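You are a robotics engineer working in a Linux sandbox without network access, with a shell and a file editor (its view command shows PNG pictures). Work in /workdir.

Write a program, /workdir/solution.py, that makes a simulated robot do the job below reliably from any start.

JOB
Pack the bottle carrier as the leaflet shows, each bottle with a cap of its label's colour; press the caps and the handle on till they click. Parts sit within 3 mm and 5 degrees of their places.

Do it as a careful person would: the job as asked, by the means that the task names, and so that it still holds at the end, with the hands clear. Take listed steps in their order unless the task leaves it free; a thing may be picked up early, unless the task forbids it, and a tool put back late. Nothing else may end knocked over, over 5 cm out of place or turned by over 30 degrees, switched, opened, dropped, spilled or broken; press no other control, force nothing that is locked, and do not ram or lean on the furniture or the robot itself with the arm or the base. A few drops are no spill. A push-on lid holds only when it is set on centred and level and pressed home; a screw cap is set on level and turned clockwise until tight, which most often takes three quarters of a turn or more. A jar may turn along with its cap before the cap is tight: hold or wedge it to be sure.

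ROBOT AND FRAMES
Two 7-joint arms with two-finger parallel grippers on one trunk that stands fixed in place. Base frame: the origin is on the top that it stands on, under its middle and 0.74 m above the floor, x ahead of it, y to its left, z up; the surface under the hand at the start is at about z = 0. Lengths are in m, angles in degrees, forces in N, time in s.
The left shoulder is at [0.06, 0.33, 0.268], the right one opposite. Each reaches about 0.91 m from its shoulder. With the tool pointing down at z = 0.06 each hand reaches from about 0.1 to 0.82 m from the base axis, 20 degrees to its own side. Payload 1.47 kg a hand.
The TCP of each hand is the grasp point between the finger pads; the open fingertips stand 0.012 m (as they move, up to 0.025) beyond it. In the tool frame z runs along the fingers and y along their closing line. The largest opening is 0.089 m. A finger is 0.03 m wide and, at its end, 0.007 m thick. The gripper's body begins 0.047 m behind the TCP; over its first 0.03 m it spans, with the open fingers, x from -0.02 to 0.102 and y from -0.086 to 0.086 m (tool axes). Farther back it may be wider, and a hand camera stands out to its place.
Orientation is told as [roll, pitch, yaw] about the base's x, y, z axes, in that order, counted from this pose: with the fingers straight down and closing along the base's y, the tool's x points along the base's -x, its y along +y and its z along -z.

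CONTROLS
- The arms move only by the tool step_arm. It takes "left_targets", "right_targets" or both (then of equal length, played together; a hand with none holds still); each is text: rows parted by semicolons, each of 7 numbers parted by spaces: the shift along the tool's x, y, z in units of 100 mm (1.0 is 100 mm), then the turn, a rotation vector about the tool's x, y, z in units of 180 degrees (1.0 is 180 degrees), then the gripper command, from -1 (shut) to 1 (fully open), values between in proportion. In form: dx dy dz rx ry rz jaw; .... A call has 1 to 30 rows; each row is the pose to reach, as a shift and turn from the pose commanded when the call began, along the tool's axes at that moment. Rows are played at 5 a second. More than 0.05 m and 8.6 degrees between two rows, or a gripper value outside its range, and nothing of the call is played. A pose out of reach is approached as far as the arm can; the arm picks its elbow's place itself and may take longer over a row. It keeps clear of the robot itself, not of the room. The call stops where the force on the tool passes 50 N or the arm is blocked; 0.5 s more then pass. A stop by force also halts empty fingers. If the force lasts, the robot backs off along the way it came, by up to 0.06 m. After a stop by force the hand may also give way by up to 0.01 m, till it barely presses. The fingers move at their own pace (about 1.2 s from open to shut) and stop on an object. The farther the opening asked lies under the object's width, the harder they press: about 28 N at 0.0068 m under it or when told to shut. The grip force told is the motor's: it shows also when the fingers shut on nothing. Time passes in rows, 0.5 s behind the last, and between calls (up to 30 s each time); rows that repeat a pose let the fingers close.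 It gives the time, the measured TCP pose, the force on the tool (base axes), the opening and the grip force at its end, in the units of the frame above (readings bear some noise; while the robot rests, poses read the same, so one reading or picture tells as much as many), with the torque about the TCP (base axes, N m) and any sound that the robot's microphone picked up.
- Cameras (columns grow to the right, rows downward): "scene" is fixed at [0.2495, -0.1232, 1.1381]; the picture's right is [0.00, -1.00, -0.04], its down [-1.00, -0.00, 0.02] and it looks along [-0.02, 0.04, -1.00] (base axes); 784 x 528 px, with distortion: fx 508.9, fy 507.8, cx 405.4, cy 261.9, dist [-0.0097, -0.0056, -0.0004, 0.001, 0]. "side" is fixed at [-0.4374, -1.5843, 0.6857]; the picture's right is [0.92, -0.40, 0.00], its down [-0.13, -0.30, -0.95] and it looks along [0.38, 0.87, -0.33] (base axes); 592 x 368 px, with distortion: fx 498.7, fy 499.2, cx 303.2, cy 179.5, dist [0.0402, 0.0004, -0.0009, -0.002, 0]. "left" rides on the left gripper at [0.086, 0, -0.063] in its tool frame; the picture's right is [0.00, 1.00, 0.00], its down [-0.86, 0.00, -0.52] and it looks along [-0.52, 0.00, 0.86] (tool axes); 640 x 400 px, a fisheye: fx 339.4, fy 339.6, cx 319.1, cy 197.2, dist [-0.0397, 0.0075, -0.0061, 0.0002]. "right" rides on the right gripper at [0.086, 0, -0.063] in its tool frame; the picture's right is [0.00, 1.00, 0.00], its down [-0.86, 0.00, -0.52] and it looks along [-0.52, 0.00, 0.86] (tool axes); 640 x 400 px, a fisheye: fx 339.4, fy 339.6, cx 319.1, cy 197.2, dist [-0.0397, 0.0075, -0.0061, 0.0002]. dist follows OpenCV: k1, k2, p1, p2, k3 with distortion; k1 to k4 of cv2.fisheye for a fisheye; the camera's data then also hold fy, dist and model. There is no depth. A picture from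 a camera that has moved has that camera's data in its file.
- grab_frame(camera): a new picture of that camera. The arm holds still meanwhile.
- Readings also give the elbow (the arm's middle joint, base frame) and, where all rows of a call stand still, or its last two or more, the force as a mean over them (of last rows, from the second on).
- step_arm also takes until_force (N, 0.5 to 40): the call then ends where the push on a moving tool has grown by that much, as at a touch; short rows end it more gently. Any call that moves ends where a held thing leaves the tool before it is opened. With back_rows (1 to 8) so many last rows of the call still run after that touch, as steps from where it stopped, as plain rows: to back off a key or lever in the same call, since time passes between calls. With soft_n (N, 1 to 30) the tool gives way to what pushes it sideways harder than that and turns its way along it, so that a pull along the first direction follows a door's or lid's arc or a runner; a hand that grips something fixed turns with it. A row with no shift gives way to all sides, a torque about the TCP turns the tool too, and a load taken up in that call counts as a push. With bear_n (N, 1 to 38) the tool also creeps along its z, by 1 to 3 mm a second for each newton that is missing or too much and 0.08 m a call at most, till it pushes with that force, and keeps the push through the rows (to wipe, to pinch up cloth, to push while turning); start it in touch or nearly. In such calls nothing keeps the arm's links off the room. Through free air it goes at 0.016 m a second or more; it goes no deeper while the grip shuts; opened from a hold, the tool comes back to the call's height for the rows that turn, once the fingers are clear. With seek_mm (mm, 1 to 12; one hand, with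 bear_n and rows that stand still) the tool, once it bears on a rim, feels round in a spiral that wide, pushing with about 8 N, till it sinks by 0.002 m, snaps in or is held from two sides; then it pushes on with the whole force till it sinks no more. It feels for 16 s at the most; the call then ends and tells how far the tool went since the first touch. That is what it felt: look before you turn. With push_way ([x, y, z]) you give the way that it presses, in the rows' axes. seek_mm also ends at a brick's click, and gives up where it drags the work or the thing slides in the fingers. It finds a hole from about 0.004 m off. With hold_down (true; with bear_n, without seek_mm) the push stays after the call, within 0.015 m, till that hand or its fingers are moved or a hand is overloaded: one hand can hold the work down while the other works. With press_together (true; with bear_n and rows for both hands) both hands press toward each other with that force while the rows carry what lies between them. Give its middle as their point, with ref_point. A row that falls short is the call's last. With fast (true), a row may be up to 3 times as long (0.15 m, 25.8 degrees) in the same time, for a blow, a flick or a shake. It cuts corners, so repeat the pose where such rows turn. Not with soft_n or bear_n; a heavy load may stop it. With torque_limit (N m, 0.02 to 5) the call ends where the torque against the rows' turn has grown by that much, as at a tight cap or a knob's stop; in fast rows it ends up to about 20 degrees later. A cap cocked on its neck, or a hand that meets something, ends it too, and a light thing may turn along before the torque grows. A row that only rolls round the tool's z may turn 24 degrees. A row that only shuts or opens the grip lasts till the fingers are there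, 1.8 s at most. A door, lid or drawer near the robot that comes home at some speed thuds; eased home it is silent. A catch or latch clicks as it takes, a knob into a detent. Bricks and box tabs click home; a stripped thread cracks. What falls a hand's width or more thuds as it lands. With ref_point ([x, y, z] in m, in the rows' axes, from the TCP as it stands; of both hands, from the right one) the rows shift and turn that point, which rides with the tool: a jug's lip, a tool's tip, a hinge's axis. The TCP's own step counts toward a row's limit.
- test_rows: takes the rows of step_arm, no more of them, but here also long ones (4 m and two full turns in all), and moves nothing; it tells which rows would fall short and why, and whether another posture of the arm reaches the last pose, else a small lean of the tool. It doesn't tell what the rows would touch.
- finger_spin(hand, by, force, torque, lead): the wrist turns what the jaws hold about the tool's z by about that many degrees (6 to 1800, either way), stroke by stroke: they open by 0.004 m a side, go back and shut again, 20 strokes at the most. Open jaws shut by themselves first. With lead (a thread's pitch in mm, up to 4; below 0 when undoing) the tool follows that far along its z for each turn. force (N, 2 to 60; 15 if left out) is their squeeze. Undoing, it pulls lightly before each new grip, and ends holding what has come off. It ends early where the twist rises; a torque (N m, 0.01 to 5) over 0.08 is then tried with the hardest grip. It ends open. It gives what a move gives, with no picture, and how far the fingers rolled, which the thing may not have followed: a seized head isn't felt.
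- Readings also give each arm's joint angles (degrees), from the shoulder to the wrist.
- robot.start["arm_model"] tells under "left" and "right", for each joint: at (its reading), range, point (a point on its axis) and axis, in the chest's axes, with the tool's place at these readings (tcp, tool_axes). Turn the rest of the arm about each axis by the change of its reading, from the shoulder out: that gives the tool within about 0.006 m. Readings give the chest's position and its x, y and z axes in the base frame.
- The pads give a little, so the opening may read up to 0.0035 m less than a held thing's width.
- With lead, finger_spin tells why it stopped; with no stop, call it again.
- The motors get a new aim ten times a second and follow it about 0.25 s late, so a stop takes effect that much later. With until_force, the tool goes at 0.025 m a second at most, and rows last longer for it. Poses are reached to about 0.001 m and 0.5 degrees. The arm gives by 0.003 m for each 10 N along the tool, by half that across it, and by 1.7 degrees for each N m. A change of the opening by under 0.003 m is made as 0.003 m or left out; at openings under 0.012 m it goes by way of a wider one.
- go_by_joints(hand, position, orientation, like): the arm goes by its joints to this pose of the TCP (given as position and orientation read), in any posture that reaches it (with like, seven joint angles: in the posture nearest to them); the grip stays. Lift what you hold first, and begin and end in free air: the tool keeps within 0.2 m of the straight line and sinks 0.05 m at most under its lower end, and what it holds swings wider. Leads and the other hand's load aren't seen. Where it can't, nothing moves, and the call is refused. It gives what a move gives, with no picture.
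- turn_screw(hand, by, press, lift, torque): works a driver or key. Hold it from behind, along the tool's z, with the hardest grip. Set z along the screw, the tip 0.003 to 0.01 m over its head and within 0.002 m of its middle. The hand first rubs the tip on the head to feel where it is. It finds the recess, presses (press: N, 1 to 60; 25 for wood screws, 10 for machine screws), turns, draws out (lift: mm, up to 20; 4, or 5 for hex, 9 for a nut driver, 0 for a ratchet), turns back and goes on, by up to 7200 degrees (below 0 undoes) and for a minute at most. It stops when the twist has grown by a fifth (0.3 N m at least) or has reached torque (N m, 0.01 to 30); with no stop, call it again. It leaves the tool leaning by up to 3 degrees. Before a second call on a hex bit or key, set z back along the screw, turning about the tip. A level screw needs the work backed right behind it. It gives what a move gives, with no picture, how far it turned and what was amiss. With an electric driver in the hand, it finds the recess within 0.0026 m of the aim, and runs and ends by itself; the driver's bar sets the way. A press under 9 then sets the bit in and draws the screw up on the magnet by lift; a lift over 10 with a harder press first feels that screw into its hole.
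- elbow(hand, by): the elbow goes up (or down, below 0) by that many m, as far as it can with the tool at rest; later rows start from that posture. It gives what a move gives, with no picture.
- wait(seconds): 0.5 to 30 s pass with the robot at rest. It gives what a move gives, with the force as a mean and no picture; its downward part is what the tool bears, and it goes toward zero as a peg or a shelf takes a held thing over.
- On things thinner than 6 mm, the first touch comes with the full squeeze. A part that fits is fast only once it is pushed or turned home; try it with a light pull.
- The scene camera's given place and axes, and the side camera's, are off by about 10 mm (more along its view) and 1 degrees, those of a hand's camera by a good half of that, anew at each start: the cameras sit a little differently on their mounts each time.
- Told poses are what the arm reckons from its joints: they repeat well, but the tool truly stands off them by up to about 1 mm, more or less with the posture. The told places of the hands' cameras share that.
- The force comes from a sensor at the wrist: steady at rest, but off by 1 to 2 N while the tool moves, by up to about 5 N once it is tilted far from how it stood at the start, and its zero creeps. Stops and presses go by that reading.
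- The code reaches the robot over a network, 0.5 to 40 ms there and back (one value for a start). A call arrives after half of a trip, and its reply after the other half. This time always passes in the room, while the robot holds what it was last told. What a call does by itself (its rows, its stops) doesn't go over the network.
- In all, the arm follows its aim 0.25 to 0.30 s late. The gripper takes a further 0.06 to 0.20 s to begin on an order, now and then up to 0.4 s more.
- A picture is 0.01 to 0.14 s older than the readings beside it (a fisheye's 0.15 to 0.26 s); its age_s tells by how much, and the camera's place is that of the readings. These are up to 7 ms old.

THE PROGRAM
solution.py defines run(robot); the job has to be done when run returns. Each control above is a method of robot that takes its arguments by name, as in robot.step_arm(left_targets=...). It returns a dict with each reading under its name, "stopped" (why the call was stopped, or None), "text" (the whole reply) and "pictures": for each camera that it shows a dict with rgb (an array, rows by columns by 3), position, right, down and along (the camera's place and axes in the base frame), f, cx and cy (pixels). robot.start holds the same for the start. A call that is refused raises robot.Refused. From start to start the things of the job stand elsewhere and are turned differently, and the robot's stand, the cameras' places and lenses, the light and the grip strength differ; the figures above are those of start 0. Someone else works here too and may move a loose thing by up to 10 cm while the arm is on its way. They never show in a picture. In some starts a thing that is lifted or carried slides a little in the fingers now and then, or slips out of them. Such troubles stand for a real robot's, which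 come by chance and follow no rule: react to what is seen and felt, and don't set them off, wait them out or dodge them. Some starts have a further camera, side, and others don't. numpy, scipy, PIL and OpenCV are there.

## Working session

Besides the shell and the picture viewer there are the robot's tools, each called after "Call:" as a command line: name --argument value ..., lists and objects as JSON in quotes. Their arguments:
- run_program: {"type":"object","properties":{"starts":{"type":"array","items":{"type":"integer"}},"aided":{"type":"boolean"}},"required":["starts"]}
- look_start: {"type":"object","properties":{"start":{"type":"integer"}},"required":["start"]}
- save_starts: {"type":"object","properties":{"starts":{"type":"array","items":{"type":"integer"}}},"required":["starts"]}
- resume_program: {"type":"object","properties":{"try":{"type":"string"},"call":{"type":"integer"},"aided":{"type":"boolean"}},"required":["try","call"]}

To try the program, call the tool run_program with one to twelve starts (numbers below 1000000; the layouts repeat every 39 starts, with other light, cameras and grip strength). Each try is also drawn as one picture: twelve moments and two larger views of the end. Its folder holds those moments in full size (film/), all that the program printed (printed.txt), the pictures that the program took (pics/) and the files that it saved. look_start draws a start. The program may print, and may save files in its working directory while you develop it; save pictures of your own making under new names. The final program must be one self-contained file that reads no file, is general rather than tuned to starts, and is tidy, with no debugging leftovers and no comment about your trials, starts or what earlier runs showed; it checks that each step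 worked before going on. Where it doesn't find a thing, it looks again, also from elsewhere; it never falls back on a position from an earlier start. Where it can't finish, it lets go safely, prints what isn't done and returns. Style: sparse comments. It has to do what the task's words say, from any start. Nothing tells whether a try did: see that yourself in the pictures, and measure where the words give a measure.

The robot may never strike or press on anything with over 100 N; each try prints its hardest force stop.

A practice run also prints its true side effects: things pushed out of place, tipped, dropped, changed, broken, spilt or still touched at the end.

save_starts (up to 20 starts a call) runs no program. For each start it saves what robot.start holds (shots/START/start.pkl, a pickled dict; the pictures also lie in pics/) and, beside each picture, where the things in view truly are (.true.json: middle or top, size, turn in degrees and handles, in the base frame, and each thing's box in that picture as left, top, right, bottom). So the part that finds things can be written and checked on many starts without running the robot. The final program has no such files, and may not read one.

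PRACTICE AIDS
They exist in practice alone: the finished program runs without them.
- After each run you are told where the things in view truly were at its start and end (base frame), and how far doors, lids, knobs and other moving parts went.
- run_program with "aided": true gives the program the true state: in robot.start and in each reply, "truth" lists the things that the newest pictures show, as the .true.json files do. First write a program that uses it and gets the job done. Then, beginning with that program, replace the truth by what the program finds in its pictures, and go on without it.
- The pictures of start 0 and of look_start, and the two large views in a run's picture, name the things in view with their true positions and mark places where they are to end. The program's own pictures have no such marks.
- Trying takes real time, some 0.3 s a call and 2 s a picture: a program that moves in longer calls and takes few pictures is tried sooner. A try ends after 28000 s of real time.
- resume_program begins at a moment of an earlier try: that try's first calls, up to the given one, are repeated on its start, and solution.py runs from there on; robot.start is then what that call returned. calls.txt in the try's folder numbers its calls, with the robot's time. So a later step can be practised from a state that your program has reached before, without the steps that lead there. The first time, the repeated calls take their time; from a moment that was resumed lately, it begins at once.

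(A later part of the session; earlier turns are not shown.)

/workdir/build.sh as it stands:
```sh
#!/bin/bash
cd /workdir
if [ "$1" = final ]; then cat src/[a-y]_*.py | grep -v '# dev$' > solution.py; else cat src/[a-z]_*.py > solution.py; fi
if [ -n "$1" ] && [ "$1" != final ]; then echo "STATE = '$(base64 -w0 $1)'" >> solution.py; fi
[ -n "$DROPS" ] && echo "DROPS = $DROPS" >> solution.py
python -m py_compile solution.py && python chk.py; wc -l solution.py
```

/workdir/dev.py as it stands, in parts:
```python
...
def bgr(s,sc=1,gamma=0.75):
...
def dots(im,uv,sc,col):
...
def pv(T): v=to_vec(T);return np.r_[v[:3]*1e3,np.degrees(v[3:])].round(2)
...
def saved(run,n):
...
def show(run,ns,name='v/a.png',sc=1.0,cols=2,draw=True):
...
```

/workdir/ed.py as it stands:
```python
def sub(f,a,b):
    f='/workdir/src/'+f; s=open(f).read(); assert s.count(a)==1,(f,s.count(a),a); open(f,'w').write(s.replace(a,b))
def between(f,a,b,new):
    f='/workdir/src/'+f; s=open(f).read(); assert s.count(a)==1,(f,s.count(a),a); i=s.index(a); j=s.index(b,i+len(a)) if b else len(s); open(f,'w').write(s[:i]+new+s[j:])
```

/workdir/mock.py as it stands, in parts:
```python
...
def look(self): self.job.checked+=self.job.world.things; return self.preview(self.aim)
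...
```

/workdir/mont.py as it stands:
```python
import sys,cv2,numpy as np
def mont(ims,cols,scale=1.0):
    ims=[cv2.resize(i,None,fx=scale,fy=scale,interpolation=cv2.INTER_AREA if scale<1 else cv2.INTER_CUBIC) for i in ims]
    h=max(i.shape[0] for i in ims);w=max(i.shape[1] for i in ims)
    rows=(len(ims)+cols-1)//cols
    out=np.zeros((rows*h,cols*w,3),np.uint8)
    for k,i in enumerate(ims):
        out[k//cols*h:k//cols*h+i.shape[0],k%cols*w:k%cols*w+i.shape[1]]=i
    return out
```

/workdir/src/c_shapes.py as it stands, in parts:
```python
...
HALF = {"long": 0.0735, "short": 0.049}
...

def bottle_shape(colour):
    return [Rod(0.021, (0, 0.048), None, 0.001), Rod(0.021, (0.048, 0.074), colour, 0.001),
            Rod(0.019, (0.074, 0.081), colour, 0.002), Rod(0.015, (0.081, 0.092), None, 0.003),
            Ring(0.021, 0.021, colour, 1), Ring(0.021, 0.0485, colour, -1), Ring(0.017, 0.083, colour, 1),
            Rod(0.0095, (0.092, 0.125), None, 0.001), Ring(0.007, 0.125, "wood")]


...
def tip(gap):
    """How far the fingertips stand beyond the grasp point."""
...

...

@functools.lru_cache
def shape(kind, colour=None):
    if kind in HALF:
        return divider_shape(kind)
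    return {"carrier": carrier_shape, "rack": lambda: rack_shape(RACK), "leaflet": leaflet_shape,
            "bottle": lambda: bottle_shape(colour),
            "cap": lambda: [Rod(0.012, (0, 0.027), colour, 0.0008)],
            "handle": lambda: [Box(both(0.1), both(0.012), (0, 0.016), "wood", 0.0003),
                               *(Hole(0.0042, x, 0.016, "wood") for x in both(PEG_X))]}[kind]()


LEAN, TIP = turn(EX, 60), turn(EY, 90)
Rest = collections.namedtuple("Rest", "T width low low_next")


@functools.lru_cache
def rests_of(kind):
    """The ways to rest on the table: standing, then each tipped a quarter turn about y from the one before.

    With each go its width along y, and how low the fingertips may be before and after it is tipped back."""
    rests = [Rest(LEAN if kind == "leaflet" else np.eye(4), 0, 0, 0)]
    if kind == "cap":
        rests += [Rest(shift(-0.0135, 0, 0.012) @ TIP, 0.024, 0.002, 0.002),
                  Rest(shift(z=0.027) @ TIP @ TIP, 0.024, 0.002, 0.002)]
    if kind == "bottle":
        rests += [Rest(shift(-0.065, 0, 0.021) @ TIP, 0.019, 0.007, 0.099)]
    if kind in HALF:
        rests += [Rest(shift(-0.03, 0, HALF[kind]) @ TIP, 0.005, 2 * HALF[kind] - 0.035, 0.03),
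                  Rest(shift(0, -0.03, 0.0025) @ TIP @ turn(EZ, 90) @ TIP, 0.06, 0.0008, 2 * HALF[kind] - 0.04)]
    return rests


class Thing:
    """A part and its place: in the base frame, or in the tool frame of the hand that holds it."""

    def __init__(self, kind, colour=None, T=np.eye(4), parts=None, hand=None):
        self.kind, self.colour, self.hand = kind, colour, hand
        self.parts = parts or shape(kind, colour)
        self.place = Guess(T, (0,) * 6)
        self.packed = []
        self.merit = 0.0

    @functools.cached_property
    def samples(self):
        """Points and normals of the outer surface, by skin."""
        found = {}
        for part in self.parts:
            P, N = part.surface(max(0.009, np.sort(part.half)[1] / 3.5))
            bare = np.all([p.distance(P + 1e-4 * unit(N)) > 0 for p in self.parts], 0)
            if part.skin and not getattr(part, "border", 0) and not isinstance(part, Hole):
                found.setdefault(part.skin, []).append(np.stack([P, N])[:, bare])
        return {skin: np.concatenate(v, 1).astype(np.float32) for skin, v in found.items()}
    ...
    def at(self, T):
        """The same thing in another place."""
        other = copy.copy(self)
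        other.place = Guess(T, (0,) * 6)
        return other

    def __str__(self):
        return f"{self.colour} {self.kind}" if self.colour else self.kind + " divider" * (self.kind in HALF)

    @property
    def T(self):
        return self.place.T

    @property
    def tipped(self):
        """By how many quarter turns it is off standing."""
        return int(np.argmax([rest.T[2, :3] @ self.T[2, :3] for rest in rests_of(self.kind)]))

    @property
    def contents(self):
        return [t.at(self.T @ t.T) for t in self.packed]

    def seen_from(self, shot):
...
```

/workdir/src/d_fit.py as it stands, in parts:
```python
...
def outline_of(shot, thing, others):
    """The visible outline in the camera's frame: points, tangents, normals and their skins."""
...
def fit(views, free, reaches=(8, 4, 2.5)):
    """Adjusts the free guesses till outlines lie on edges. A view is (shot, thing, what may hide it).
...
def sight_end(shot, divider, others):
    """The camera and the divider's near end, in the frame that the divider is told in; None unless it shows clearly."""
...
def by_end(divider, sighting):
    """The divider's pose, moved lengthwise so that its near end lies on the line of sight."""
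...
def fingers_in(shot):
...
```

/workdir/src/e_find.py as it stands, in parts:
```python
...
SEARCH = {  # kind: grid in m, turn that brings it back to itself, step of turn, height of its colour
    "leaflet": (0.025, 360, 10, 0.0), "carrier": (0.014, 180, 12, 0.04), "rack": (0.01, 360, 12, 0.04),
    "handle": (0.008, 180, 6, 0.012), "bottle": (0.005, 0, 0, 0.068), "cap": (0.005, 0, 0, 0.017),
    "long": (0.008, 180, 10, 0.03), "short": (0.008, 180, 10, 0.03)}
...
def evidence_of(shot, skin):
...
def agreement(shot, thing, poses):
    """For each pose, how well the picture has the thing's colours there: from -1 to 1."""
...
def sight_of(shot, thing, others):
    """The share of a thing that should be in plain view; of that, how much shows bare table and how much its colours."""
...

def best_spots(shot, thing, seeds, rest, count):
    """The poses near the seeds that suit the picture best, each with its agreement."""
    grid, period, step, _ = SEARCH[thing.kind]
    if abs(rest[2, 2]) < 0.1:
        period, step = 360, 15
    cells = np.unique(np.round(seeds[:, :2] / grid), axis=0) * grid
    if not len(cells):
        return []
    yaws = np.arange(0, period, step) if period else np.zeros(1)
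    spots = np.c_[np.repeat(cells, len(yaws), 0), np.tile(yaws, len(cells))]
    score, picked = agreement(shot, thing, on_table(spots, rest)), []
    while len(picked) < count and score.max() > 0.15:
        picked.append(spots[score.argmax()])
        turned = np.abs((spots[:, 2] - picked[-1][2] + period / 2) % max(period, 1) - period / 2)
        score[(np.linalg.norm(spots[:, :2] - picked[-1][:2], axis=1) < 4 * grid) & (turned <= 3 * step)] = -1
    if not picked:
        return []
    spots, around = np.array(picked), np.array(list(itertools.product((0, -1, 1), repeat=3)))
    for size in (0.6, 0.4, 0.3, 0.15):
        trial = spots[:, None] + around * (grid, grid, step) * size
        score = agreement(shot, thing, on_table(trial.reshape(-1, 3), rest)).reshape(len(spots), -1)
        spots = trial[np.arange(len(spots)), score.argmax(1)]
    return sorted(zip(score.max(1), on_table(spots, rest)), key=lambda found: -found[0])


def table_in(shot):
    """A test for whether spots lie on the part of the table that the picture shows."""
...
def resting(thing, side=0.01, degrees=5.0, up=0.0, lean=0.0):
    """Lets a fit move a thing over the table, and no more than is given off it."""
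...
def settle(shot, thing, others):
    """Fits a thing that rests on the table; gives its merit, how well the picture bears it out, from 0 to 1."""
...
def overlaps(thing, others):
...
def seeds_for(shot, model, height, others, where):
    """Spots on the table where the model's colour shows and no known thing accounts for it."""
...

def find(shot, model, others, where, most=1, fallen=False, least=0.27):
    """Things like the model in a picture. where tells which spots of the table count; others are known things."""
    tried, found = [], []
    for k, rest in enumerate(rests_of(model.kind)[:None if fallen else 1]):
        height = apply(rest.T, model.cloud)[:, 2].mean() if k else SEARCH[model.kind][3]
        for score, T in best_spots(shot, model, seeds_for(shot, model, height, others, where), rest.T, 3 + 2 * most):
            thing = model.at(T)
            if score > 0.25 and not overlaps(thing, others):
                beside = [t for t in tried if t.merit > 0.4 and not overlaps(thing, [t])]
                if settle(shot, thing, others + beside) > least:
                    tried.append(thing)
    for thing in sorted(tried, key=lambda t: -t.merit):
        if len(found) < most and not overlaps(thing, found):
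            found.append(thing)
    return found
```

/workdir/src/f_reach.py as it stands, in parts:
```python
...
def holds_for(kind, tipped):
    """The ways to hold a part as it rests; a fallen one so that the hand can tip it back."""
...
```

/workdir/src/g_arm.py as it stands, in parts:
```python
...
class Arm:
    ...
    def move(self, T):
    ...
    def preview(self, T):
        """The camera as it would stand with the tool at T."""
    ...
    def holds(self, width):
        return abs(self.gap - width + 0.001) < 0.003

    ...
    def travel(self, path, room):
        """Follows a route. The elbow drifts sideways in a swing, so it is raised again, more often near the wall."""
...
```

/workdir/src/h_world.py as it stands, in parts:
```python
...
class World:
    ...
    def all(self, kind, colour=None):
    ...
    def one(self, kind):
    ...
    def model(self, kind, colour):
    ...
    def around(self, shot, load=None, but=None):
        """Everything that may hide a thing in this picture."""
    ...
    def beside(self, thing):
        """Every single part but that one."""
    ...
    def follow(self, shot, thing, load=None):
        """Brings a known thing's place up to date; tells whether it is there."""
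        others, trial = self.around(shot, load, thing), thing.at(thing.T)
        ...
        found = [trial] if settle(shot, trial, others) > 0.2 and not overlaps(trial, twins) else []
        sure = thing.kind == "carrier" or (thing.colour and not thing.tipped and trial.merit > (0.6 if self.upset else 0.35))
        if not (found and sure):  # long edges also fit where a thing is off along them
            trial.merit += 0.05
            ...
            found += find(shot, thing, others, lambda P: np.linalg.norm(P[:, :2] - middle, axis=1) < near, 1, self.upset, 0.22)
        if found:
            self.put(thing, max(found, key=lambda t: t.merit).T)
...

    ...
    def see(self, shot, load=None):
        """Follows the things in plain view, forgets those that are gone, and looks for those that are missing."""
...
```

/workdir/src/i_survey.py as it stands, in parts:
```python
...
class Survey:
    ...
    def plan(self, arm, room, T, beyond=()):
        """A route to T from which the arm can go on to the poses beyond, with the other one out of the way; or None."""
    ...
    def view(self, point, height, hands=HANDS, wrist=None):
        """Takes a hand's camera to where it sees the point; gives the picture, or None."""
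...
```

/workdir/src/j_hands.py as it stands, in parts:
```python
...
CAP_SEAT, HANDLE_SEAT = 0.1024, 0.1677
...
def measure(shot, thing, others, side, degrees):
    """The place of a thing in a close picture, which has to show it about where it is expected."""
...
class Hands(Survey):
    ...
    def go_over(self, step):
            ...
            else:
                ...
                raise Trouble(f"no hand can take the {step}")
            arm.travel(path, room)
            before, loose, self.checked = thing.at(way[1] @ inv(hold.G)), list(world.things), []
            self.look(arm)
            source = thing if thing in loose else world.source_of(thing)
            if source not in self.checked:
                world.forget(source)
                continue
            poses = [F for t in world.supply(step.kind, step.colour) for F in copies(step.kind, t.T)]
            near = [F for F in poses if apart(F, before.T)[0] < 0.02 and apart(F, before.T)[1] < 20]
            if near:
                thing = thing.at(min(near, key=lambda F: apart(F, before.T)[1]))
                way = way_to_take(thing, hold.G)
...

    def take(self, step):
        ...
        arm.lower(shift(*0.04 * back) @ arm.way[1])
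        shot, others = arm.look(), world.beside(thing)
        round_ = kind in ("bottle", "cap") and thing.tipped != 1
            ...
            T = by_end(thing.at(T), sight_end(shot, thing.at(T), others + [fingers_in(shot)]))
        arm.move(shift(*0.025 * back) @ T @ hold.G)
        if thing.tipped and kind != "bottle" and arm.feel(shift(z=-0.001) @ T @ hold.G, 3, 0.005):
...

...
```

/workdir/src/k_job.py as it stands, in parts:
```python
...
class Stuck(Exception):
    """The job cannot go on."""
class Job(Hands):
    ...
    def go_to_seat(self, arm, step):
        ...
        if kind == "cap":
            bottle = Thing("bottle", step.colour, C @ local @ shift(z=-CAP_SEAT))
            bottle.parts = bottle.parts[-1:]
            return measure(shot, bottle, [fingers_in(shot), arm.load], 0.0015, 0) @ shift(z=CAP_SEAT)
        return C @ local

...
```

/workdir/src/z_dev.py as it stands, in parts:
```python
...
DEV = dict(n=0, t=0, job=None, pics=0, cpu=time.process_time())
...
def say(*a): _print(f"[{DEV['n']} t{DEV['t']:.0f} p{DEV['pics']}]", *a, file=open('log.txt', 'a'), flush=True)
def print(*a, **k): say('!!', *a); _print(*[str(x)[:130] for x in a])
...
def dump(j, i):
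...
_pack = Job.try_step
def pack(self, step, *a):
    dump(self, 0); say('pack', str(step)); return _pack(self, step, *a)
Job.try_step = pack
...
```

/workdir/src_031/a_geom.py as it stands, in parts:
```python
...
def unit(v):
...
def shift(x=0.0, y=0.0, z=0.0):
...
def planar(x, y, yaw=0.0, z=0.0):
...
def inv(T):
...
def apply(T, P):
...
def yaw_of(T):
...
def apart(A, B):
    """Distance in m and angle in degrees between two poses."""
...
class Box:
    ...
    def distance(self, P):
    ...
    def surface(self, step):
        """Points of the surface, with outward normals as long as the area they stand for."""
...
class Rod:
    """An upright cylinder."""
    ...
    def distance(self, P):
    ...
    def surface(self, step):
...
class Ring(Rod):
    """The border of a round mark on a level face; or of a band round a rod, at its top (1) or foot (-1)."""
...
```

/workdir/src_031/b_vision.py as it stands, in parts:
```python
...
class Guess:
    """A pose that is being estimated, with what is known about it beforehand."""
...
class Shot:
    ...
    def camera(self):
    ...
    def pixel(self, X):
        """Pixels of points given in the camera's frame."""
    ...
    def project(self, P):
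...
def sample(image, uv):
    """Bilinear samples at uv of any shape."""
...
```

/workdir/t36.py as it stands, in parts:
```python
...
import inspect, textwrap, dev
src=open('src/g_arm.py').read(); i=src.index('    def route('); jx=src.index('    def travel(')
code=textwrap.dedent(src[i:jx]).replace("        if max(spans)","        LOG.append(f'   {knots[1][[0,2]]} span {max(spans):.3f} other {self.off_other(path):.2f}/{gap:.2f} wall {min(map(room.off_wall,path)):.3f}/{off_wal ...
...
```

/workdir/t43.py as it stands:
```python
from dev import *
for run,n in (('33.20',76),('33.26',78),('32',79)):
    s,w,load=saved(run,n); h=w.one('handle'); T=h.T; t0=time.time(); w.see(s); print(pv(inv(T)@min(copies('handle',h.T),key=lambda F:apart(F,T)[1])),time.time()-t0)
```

View /workdir/v/a.png

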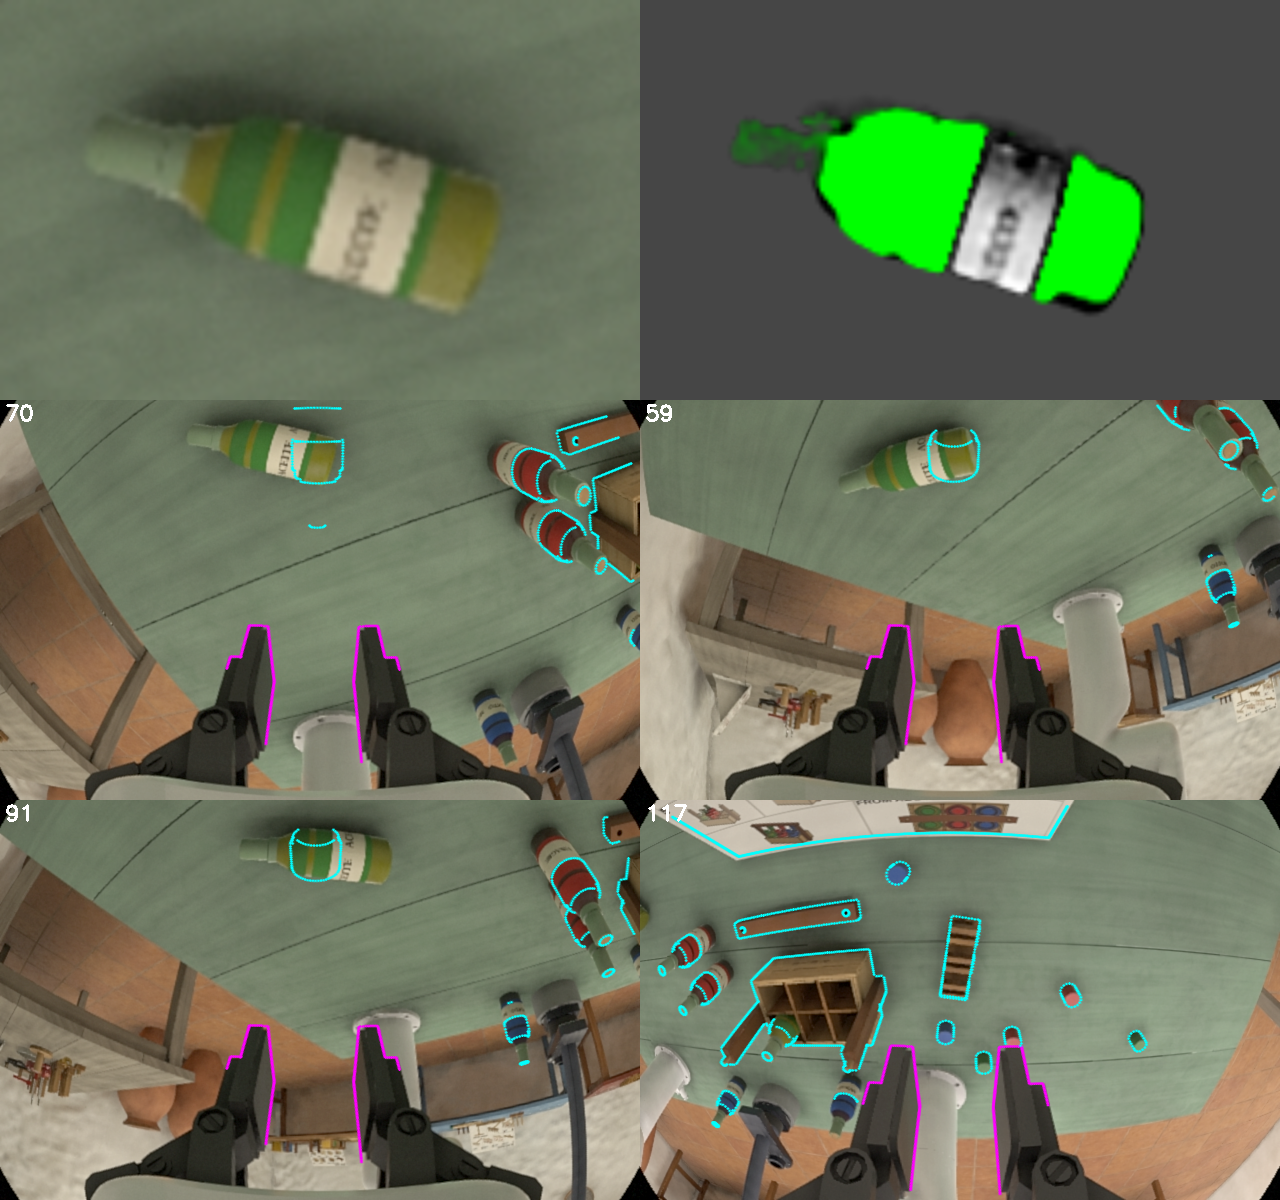

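```bash
cd /workdir && cat > e.py <<'EOF'
from ed import *
sub('c_shapes.py','''def bottle_shape(colour):
    return [Rod(0.021, (0, 0.048), None, 0.001), Rod(0.021, (0.048, 0.074), colour, 0.001),
''','''def bottle_shape(colour, lying):
    """The white band is only well lit when the bottle lies."""
    return [Rod(0.021, (0, 0.021), None, 0.001), Rod(0.021, (0.021, 0.048), "paper" if lying else None, 0.001),
            Rod(0.021, (0.048, 0.074), colour, 0.001),
''')
sub('c_shapes.py','def shape(kind, colour=None):','def shape(kind, colour=None, lying=False):')
sub('c_shapes.py','bottle_shape(colour),','bottle_shape(colour, lying),')
between('c_shapes.py','class Thing:','    @functools.cached_property\n    def cloud','''@functools.lru_cache
def samples_of(parts):
    """Points and normals of the outer surface, by skin."""
    found = {}
    for part in parts:
        P, N = part.surface(max(0.009, np.sort(part.half)[1] / 3.5))
        bare = np.all([p.distance(P + 1e-4 * unit(N)) > 0 for p in parts], 0)
        if part.skin and not getattr(part, "border", 0) and not isinstance(part, Hole):
            found.setdefault(part.skin, []).append(np.stack([P, N])[:, bare])
    return {skin: np.concatenate(v, 1).astype(np.float32) for skin, v in found.items()}


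class Thing:
    """A part and its place: in the base frame, or in the tool frame of the hand that holds it."""

    def __init__(self, kind, colour=None, T=np.eye(4), parts=None, hand=None):
        self.kind, self.colour, self.hand, self.own_parts = kind, colour, hand, parts
        self.place = Guess(T, (0,) * 6)
        self.packed = []
        self.merit = 0.0

    @property
    def parts(self):
        return self.own_parts or shape(self.kind, self.colour, not self.hand and abs(self.T[2, 2]) < 0.3)

    @property
    def samples(self):
        return samples_of(tuple(self.parts))

''')
sub('k_job.py','''            bottle = Thing("bottle", step.colour, C @ local @ shift(z=-CAP_SEAT))
            bottle.parts = bottle.parts[-1:]
''','''            bottle = Thing("bottle", step.colour, C @ local @ shift(z=-CAP_SEAT), shape("bottle", step.colour)[-1:])
''')
sub('e_find.py','''        for score, T in best_spots(shot, model, seeds_for(shot, model, height, others, where), rest.T, 3 + 2 * most):
''','''        seeds = seeds_for(shot, model, height, others, where)
        seeds = seeds[from_above(shot, seeds)] if k else seeds
        for score, T in best_spots(shot, model.at(rest.T), seeds, 3 + 2 * most):
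''')
sub('e_find.py','''def best_spots(shot, thing, seeds, rest, count):
    """The poses near the seeds that suit the picture best, each with its agreement."""
    grid, period, step, _ = SEARCH[thing.kind]
''','''def best_spots(shot, thing, seeds, count):
    """The poses near the seeds, resting as the thing does, that suit the picture best; each with its agreement."""
    (grid, period, step, _), rest = SEARCH[thing.kind], thing.T
''')
sub('e_find.py','''def find(shot''','''def from_above(shot, P):
    """Whether the camera looks steeply enough at these points to tell what stands there from what lies."""
    return unit(shot.camera[:3, 3] - P)[..., 2] > 0.75


def find(shot''')
sub('c_shapes.py','''    @property
    def contents(self):''','''    @property
    def middle(self):
        return apply(self.T, self.cloud).mean(0)

    @property
    def contents(self):''')
between('h_world.py','        sure = thing.kind == "carrier"','        if found:','''        sure = thing.kind == "carrier" or (thing.colour and not self.upset and trial.merit > 0.35)
        plain = from_above(shot, trial.middle) and sight_of(shot, trial, others)[0] > 0.9
        if not found or (plain and not sure):  # long edges also fit where a thing is off along them
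            trial.merit += 0.05
            middle, near = thing.middle[:2], np.ptp(thing.cloud, axis=0).max() / 2 + 0.045
            found += find(shot, thing, others, lambda P: np.linalg.norm(P[:, :2] - middle, axis=1) < near, 1, self.upset, 0.22)
''')
between('j_hands.py','            arm.travel(path, room)\n            before, loose','            source = thing if','''            before, loose, self.checked = thing.at(way[1] @ inv(hold.G)), list(world.things), []
            in_view = not thing.tipped and sight_of(arm.preview(way[0]), thing, [])[0] > 0.97
            if not in_view:
                self.view(thing.middle, 0.3, [arm.hand])
                if not (path := self.plan(arm, room, way[0], way[1:])):
                    continue
            arm.travel(path, room)
            if in_view:
                self.look(arm)
''')
between('j_hands.py','        shot, others = arm.look(), world.beside(thing)','        arm.move(shift(*0.025','''        T = thing.T
        if not thing.tipped:
            shot = arm.look()
            others = world.beside(thing) + [fingers_in(shot)]
            T = measure(shot, thing, others, 0.003, 0 if thing.colour else 2)
            if kind in HALF:
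                T = by_end(thing.at(T), sight_end(shot, thing.at(T), others))
''')
EOF
python e.py; cat > t45.py <<'EOF'
from dev import *
ims=[]
for n in (6,19,20,59,70,91,30,14):
    s,w,load=saved('34',n); w.things=[t for t in w.things if not (t.tipped and t.colour=='green')]; w.upset=True; old={id(t):t.T for t in w.things}; t0=time.time(); w.see(s)
    print(n,round(time.time()-t0,1),[(str(t),t.tipped,(t.middle*1e3).round(),round(yaw_of(t.T@inv(TIP))),round(float(t.merit),2)) for t in w.things if id(t) not in old or apart(old[id(t)],t.T)[0]>0.008])
    im=bgr(s)
    for t in w.things: dots(im,s.pixel(outline_of(s,t,[])[0]),1,(255,0,255) if t.tipped else (255,255,0))
    ims.append(im)
cv2.imwrite('v/a.png',np.vstack([np.hstack(ims[:2]),np.hstack(ims[3:5])]))
EOF
python t45.py; python t43.py
```

```text
6 0.7 []
19 0.4 [('green bottle', 1, array([459., 238.,  21.]), 51, 0.69)]
20 0.3 [('green bottle', 1, array([434., 205.,  21.]), -128, 0.72)]
59 0.3 []
70 1.1 [('handle', 0, array([378., -93.,   9.]), 8, 1.0)]
91 0.4 []
30 0.3 [('green bottle', 0, array([409., 180.,  57.]), -173, 0.3)]
14 0.5 [('green bottle', 0, array([409., 180.,  57.]), 172, 0.39)]
[-31.61   0.18   0.     0.    -0.    -0.11] 0.3555138111114502
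[47.85 -4.34  0.    0.    0.   -1.9 ] 0.3396310806274414
[-0.25 -0.26  0.    0.   -0.   -0.06] 0.5325884819030762
```

View /workdir/v/a.png

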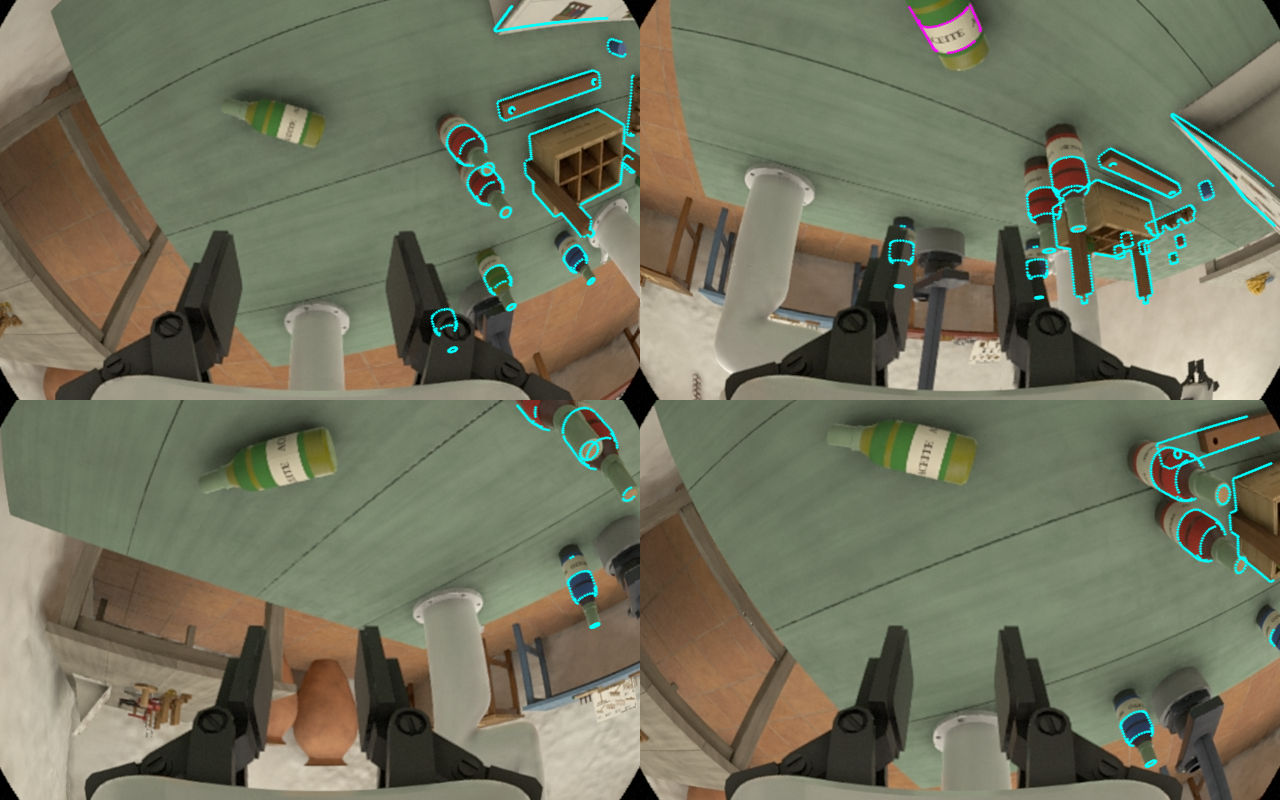

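```bash
cd /workdir && cat > t46.py <<'EOF'
from dev import *
s,w,load=saved('34',6); m=w.model('bottle','green'); oth=w.around(s); rest=rests_of('bottle')[1]
table=table_in(s); seeds=seeds_for(s,m,0.021,oth,lambda P:table(P)); print(len(seeds),from_above(s,seeds).sum())
for sc,T in best_spots(s,m.at(rest.T),seeds,5):
    t=m.at(T); print(sc,t.middle,yaw_of(T@inv(TIP)),overlaps(t,oth)); print('  ',settle(s,t,oth),t.middle,sight_of(s,t,oth),fit([(s,t,oth)],[resting(t)],(2,)))
s,w,load=saved('34',70); h=w.one('handle'); oth=w.around(s,None,h); t=h.at(h.T); print(settle(s,t,oth),sight_of(s,t,oth),fit([(s,t,oth)],[resting(t)],(2,)))
EOF
python t46.py
```

```text
3094 3010
0.39301595 [-0.02 -0.02  0.02] -135.0 False
   0.0 [-0.02 -0.02  0.02] (np.float64(0.42588290247641386), np.float64(0.13850464972626106), np.float64(0.047498651458196615)) [(np.float32(0.0), 7)]
0.37118927 [-0.05 -0.04  0.02] -108.00000000000001 False
   0.0 [-0.05 -0.04  0.02] (np.float64(0.1943796472799539), np.float64(0.17348468827892152), np.float64(0.14111706435680518)) [(np.float32(0.1764706), 17)]
0.36262926 [-0.05 -0.02  0.02] -117.75 False
   0.0 [-0.06 -0.01  0.02] (np.float64(0.21102878449544), np.float64(0.08458880799247115), np.float64(0.06790332149134144)) [(np.float32(0.28748062), 15)]
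0.3227001 [ 0.08 -0.01  0.02] -169.50000000000003 True
   0.0 [ 0.08 -0.01  0.02] (np.float64(0.04815760346637139), np.float64(0.17765414691196485), np.float64(0.5871671438795282)) [(np.float32(0.0), 0)]
0.31772503 [-0.05 -0.01  0.02] 155.25 False
   -0.0 [-0.05 -0.01  0.02] (np.float64(0.18919676438936586), np.float64(0.018200356016838153), np.float64(-0.018200353153590504)) [(np.float32(0.00617966), 12)]
0.0 (np.float64(0.5191325634431109), np.float64(4.847890929070874e-10), np.float64(0.9767538172147019)) [(np.float32(0.9010041), 77)]
```

```bash
cd /workdir && cat > t46.py <<'EOF'
from dev import *
s,w,load=saved('34',6); m=w.model('bottle','green'); oth=w.around(s); rest=rests_of('bottle')[1]
t=m.at(planar(0.465,0.24,52)@rest.T); print(agreement(s,t,t.T[None]),{k:v.shape for k,v in t.samples.items()},s.project(t.middle))
table=table_in(s); seeds=seeds_for(s,m,0.021,oth,lambda P:table(P)); print(np.linalg.norm(seeds[:,:2]-(0.465,0.24),axis=1).min())
for skin,(P,N) in t.samples.items():
    uv=s.project(apply(t.T,P)); up=(N@t.T[:3,:3].T)[:,2]>0; print(skin,sample(evidence_of(s,skin),uv[up]).mean(),{k:round(float(sample(v,uv[up]).mean()),2) for k,v in s.looks.items()})
print(settle(s,t,oth),t.middle,sight_of(s,t,oth),fit([(s,t,oth)],[resting(t)],(2,)))
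EOF
python t46.py
```

```text
[0.15] {'paper': (2, 42, 3), 'green': (2, 68, 3), 'wood': (2, 24, 3)} [278.71 117.23]
0.0008603683157055102
paper 0.36354738 {'table': 0.06, 'red': 0.0, 'blue': 0.0, 'green': 0.21, 'wood': 0.0, 'paper': 0.42, 'ink': 0.18, 'black': 0.06}
green 0.8140813 {'table': 0.06, 'red': 0.0, 'blue': 0.0, 'green': 0.84, 'wood': 0.0, 'paper': 0.0, 'ink': 0.78, 'black': 0.32}
wood -0.5554628 {'table': 0.56, 'red': 0.0, 'blue': 0.0, 'green': 0.2, 'wood': 0.0, 'paper': 0.0, 'ink': 0.0, 'black': 0.25}
0.14752697999485856 [0.46 0.24 0.02] (np.float64(0.9999999999999998), np.float64(0.000635698564508061), np.float64(0.19858126057918754)) [(np.float32(0.7307174), 82)]
```

```bash
cd /workdir && cat > e.py <<'EOF'
from ed import *
sub('c_shapes.py','Ring(0.007, 0.125, "wood")]','Ring(0.007, 0.125, None if lying else "wood")]')
sub('c_shapes.py','"""The white band is only well lit when the bottle lies."""','"""From above, a standing bottle shows its cork and a lying one its white band."""')
between('h_world.py','        plain = from_above(shot, trial.middle)','            trial.merit += 0.05','''        seen, _, match = sight_of(shot, trial, others)
        plain = seen > 0.9 and from_above(shot, trial.middle)
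        if (plain and not (found and sure)) or (not found and match < 0.7):  # long edges also fit where a thing is off along them
''')
EOF
python e.py; python t45.py
```

```text
6 1.1 [('green bottle', 1, array([460., 239.,  21.]), 52, 0.67)]
19 0.5 [('green bottle', 1, array([459., 238.,  21.]), 51, 0.69)]
20 0.4 [('green bottle', 1, array([434., 205.,  21.]), -128, 0.72)]
59 0.5 [('green bottle', 1, array([460., 240.,  21.]), 52, 0.51)]
70 1.0 [('green bottle', 1, array([460., 239.,  21.]), 52, 0.67)]
91 0.6 [('green bottle', 1, array([460., 239.,  21.]), 51, 0.49)]
30 0.4 [('green bottle', 0, array([409., 180.,  57.]), -173, 0.3)]
14 0.6 [('green bottle', 0, array([409., 180.,  57.]), 172, 0.39)]
```

```bash
cd /workdir && cat > e.py <<'EOF'
from ed import *
sub('z_dev.py','''    dump(self, 0); say('pack', str(step)); return _pack(self, step, *a)''','''    if a[0] == 0: DEV['n0'] = DEV['n']
    if DEV['n'] - DEV['n0'] > 330: raise Stuck('dev limit')
    dump(self, 0); say('pack', str(step)); return _pack(self, step, *a)''')
EOF
python e.py
DROPS='{3:[(0.40,0.16,0.24,20)],5:[(0.42,0.14,0.30,10)],7:[(0.3,0.12,0.27,15)],9:[(0.2,-0.62,0.2,15)],10:[(0.3,-0.6,0.2,0)],11:[(0.25,-0.6,0.15,25)],12:[(0.3,0.1,0.2,10)],13:[(0.3,0.15,0.2,5)],15:[(0.4,0.1,0.2,10)]}' ./build.sh runs/032_start22/state219.pkl | grep -v unused
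```

```text
2123 solution.py
```

Call:
resume_program --try "032_start22" --call 219

```text
start 22: the program ran to its end; ended at 622 s after 223 calls; force stops 0; side effects: none; picture: runs/035_start22/film.png
truly, at the start (base frame, m): wooden bottle carrier middle [0.268, -0.185, 0.089], turned -88.0 degrees; long divider middle [0.357, -0.386, 0.038], turned -98.0 degrees; short divider middle [0.278, -0.376, 0.038], turned -98.0 degrees; short divider middle [0.317, -0.381, 0.038], turned -98.0 degrees; oil bottle middle [0.344, 0.121, 0.063], turned -167.0 degrees; oil bottle middle [0.109, -0.008, 0.063], turned 116.0 degrees; vinegar bottle middle [0.306, 0.008, 0.063], turned 176.0 degrees; vinegar bottle middle [0.372, 0.028, 0.063], turned -12.0 degrees; must bottle middle [0.077, -0.186, 0.063], turned -160.0 degrees; must bottle middle [0.039, 0.095, 0.063], turned -63.0 degrees; green bottle cap middle [0.176, -0.683, 0.014], turned 51.0 degrees; green bottle cap middle [0.14, -0.42, 0.014], turned 54.0 degrees; red bottle cap middle [0.189, -0.461, 0.014], turned -163.0 degrees; red bottle cap middle [0.266, -0.539, 0.014], turned 40.0 degrees; blue bottle cap middle [0.201, -0.36, 0.014], turned 152.0 degrees; blue bottle cap middle [0.435, -0.309, 0.014], turned -171.0 degrees
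truly, at the end (base frame, m): wooden bottle carrier middle [0.272, -0.183, 0.089], turned -87.0 degrees; long divider middle [0.272, -0.183, 0.038], turned -87.0 degrees; short divider middle [0.273, -0.207, 0.038], turned 3.0 degrees; short divider middle [0.27, -0.158, 0.038], turned 3.0 degrees; oil bottle middle [0.454, 0.247, 0.021], turned 149.0 degrees; oil bottle middle [0.245, -0.135, 0.071], turned 179.0 degrees; vinegar bottle middle [0.306, 0.008, 0.063], turned 176.0 degrees; vinegar bottle middle [0.372, 0.028, 0.063], turned -12.0 degrees; must bottle middle [0.077, -0.186, 0.063], turned -160.0 degrees; must bottle middle [0.039, 0.095, 0.063], turned -63.0 degrees; green bottle cap middle [0.176, -0.683, 0.014], turned 51.0 degrees; green bottle cap middle [0.14, -0.42, 0.014], turned 54.0 degrees; red bottle cap middle [0.189, -0.461, 0.014], turned -163.0 degrees; red bottle cap middle [0.266, -0.539, 0.014], turned 40.0 degrees; blue bottle cap middle [0.201, -0.36, 0.014], turned 152.0 degrees; blue bottle cap middle [0.435, -0.309, 0.014], turned -171.0 degrees
green bottle: the green bottle left the fingers
green bottle: it fell
green bottle: the fingers did not close on the green bottle
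green bottle: the fingers did not close on the green bottle
green bottle: the fingers did not close on the green bottle
green bottle: the fingers did not close on the green bottle
green bottle: the fingers did not close on the green bottle
green bottle: the fingers did not close on the green bottle
green bottle: the fingers did not close on the green bottle
green bottle: the fingers did not close on the green bottle
green bottle: the fingers did not close on the green bottle
Stopped: the green bottle could not be packed
Not done: green bottle, red bottle, red bottle, blue bottle, blue bottle, green cap, green cap, red cap, red cap, blue cap, blue c
```

```bash
cd /workdir; grep -vE "elbow|push|check_load|grip 0|measure carrier|go_to_seat|DEV DROP|left the fingers" runs/035_start22/log.txt | head -90 | cut -c1-160
```

```text
[5 t302 p3] pack green bottle
[9 t305 p4] go_over ===== green bottle right gbot(344,121) direct [ 0.53 57.82  0.13  2.2   0.  ]
[13 t315 p5] measure green bottle [-0.12 -0.25  0.62 -0.   -0.    0.  ]
[20 t323 p5]    heard thud
[22 t327 p5] pack green bottle
[23 t328 p5] !! green bottle: it fell
[43 t353 p6] see left +gbot^(423,196)
[59 t372 p7] go_over ===== green bottle right gbot(108,-8) direct [  0.33  81.51   0.13 -81.52  -0.  ]
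[63 t381 p8] measure green bottle [-0.21  0.08  0.59  0.   -0.01  0.  ]
[80 t408 p10] pack green bottle
[98 t428 p11] go_over ===== green bottle left gbot^(423,196) INDIRECT [  0.43  -4.3    0.03  60.11 -30.  ]
[104 t440 p11] !! green bottle: the fingers did not close on the green bottle
[104 t440 p11] pack green bottle
[112 t449 p12] go_over ===== green bottle left gbot^(422,196) INDIRECT [  0.43  -4.24   0.03  60.   -30.  ]
[118 t462 p12] !! green bottle: the fingers did not close on the green bottle
[118 t462 p12] pack green bottle
[126 t471 p13] go_over ===== green bottle left gbot^(420,198) INDIRECT [  0.43  -4.1    0.03  59.71 -30.  ]
[132 t483 p13] !! green bottle: the fingers did not close on the green bottle
[132 t483 p13] pack green bottle
[140 t492 p14] go_over ===== green bottle left gbot^(421,197) INDIRECT [  0.43  -4.08   0.03  60.23 -30.  ]
[146 t505 p14] !! green bottle: the fingers did not close on the green bottle
[146 t505 p14] pack green bottle
[154 t514 p15] go_over ===== green bottle left gbot^(421,197) INDIRECT [  0.43  -4.07   0.03  60.45 -30.  ]
[160 t526 p15] !! green bottle: the fingers did not close on the green bottle
[160 t526 p15] pack green bottle
[168 t535 p16] go_over ===== green bottle left gbot^(421,197) INDIRECT [  0.43  -4.04   0.03  60.78 -30.  ]
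[174 t548 p16] !! green bottle: the fingers did not close on the green bottle
[174 t548 p16] pack green bottle
[182 t557 p17] go_over ===== green bottle left gbot^(421,197) INDIRECT [  0.43  -4.04   0.03  60.85 -30.  ]
[188 t569 p17] !! green bottle: the fingers did not close on the green bottle
[188 t569 p17] pack green bottle
[196 t578 p18] go_over ===== green bottle left gbot^(421,196) INDIRECT [  0.43  -4.03   0.03  61.22 -30.  ]
[202 t591 p18] !! green bottle: the fingers did not close on the green bottle
[202 t591 p18] pack green bottle
[210 t600 p19] go_over ===== green bottle left gbot^(422,196) INDIRECT [  0.43  -3.97   0.03  61.36 -30.  ]
[216 t613 p19] !! green bottle: the fingers did not close on the green bottle
[216 t613 p19] !! Stopped: the green bottle could not be packed
[223 t622 p19] !! Not done: green bottle, red bottle, red bottle, blue bottle, blue bottle, green cap, green cap, red cap, red cap, blue cap, blue cap, handle
[223 t622 p19] end cpu 11
```

```bash
cd /workdir && grep -E "grip 0 " runs/035_start22/log.txt | sed -n '5,14p'; python -c "
from dev import *
show('35',[11,12],'v/a.png',1.0)
for h in holds_for('bottle',1): print(round(h.cost,2),pv(h.G)[:3], (h.G@shift(z=tip(0.019)))[:3,3], h.G[:3,2])
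print(tip(0.019),tip(0.034),tip(0.06),tip(0.075))
"
```

```text
[103 t439 p11] grip 0 0.022 28.0
[117 t460 p12] grip 0 0.022 28.2
[131 t482 p13] grip 0 0.0224 28.1
[145 t504 p14] grip 0 0.0224 28.3
[159 t525 p15] grip 0 0.0224 28.0
[173 t546 p16] grip 0 0.0224 27.6
[187 t568 p17] grip 0 0.0224 28.2
[201 t590 p18] grip 0 0.0224 28.1
[215 t612 p19] grip 0 0.0224 27.6
0.5 [-13.07   0.   123.29] [0.01 0.   0.11] [ 0.87 -0.   -0.5 ]
3.5 [-13.07  -0.   123.29] [0.01 0.   0.11] [ 0.87  0.   -0.5 ]
0.75 [-12.59   0.   125.59] [0.   0.   0.11] [ 0.71 -0.   -0.71]
3.75 [-12.59  -0.   125.59] [0.   0.   0.11] [ 0.71  0.   -0.71]
1.0 [-10.29   0.   126.07] [0.   0.   0.11] [ 0.5  -0.   -0.87]
1.0 [-10.29  -0.   126.07] [0.   0.   0.11] [ 0.5   0.   -0.87]
3.25 [-11.71   0.   119.34] [0.01 0.   0.11] [ 0.97 -0.   -0.26]
3.25 [-11.71  -0.   119.34] [0.01 0.   0.11] [ 0.97  0.   -0.26]
3.0 [ -8.6   0.  114. ] [0.01 0.   0.11] [ 1. -0. -0.]
3.0 [ -8.6  -0.  114. ] [0.01 0.   0.11] [ 1.  0. -0.]
0.02259772722576816 0.022015071441651164 0.01843306010855534 0.01463987670051868
```

View /workdir/v/a.png

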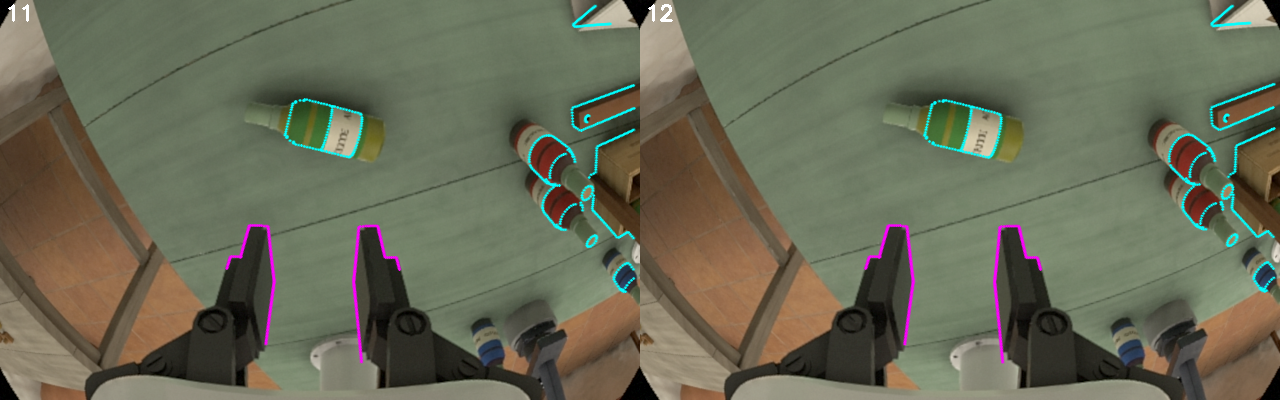

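```bash
cd /workdir && cat > e.py <<'EOF'
from ed import *
sub('c_shapes.py','0.019, 0.007, 0.099)','0.019, 0.007, 0.104)')
sub('g_arm.py','return abs(self.gap - width + 0.001) < 0.003','return max(width - 0.004, 0.002) < self.gap < width + 0.004')
EOF
python e.py
cat > lg2.sh <<'EOF'
#!/bin/bash
grep -vE "elbow|push|check_load|measure carrier|go_to_seat|DEV DROP|left the fingers|\] pack |grip 0\.0|grip 0 0.0 |heard snap" /workdir/runs/$(printf %03d $1)_start$2*/log.txt | sed -n "${3:-1,90}p" | cut -c1-${4:-160}
EOF
chmod +x lg2.sh
DROPS='{3:[(0.40,0.16,0.24,20)],5:[(0.42,0.14,0.30,10)],7:[(0.3,0.12,0.27,15)],9:[(0.2,-0.62,0.2,15)],10:[(0.3,-0.6,0.2,0)],11:[(0.25,-0.6,0.15,25)],12:[(0.3,0.1,0.2,10)],13:[(0.3,0.15,0.2,5)],15:[(0.4,0.1,0.2,10)]}' ./build.sh runs/032_start22/state219.pkl | grep -v unused
```

```text
2123 solution.py
```

Call:
resume_program --try "032_start22" --call 219

```text
start 22: the program ran to its end; ended at 2548 s after 1583 calls; force stops 0; side effects: none; picture: runs/036_start22/film.png
truly, at the start (base frame, m): wooden bottle carrier middle [0.268, -0.185, 0.089], turned -88.0 degrees; long divider middle [0.357, -0.386, 0.038], turned -98.0 degrees; short divider middle [0.278, -0.376, 0.038], turned -98.0 degrees; short divider middle [0.317, -0.381, 0.038], turned -98.0 degrees; oil bottle middle [0.344, 0.121, 0.063], turned -167.0 degrees; oil bottle middle [0.109, -0.008, 0.063], turned 116.0 degrees; vinegar bottle middle [0.306, 0.008, 0.063], turned 176.0 degrees; vinegar bottle middle [0.372, 0.028, 0.063], turned -12.0 degrees; must bottle middle [0.077, -0.186, 0.063], turned -160.0 degrees; must bottle middle [0.039, 0.095, 0.063], turned -63.0 degrees; green bottle cap middle [0.176, -0.683, 0.014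], turned 51.0 degrees; green bottle cap middle [0.14, -0.42, 0.014], turned 54.0 degrees; red bottle cap middle [0.189, -0.461, 0.014], turned -163.0 degrees; red bottle cap middle [0.266, -0.539, 0.014], turned 40.0 degrees; blue bottle cap middle [0.201, -0.36, 0.014], turned 152.0 degrees; blue bottle cap middle [0.435, -0.309, 0.014], turned -171.0 degrees
truly, at the end (base frame, m): wooden bottle carrier middle [0.272, -0.183, 0.089], turned -87.0 degrees; long divider middle [0.272, -0.183, 0.038], turned -87.0 degrees; short divider middle [0.273, -0.207, 0.038], turned 3.0 degrees; short divider middle [0.271, -0.158, 0.038], turned 3.0 degrees; oil bottle middle [0.294, -0.132, 0.071], turned 67.0 degrees; oil bottle middle [0.246, -0.135, 0.071], turned 180.0 degrees; vinegar bottle middle [0.248, -0.183, 0.071], turned -135.0 degrees; vinegar bottle middle [0.296, -0.181, 0.071], turned -106.0 degrees; must bottle middle [0.3, -0.231, 0.071], turned 90.0 degrees; must bottle middle [0.251, -0.232, 0.071], turned -120.0 degrees; green bottle cap middle [0.246, -0.135, 0.124], turned 169.0 degrees; green bottle cap middle [0.294, -0.132, 0.124], turned 2.0 degrees; red bottle cap middle [0.248, -0.183, 0.124], turned -101.0 degrees; red bottle cap middle [0.296, -0.181, 0.124], turned -157.0 degrees; blue bottle cap middle [0.251, -0.232, 0.124], turned -85.0 degrees; blue bottle cap middle [0.3, -0.231, 0.124], turned 136.0 degrees
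green bottle: the green bottle left the fingers
green bottle: it fell
green bottle: the green bottle cannot be brought to its seat
green bottle: the green bottle cannot be brought to its seat
green bottle: the green bottle cannot be brought to its seat
red bottle: the red bottle left the fingers
red bottle: it fell
blue bottle: the blue bottle left the fingers
blue bottle: it fell
green cap: the green cap left the fingers
green cap: it fell
green cap: the green cap left the fingers
green cap: it fell
green cap: the green cap is not where it was
red cap: the red cap left the fingers
red cap: it fell
red cap: the red cap left the fingers
red cap: it fell
red cap: the right hand fell short
blue cap: the blue cap left the fingers
blue cap: it fell
handle: the handle left the fingers
handle: it fell
handle: the fingers did not close on the handle
handle: the fingers did not close on the handle
handle: the fingers did not close on the handle
handle: the fingers did not close on the handle
handle: the fingers did not close on the handle
handle: the fingers did not close on the handle
handle: the fingers did not close on the handle
handle: the fingers did not close on the handle
Stopped: the handle could not be packed
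Not done: handle
```

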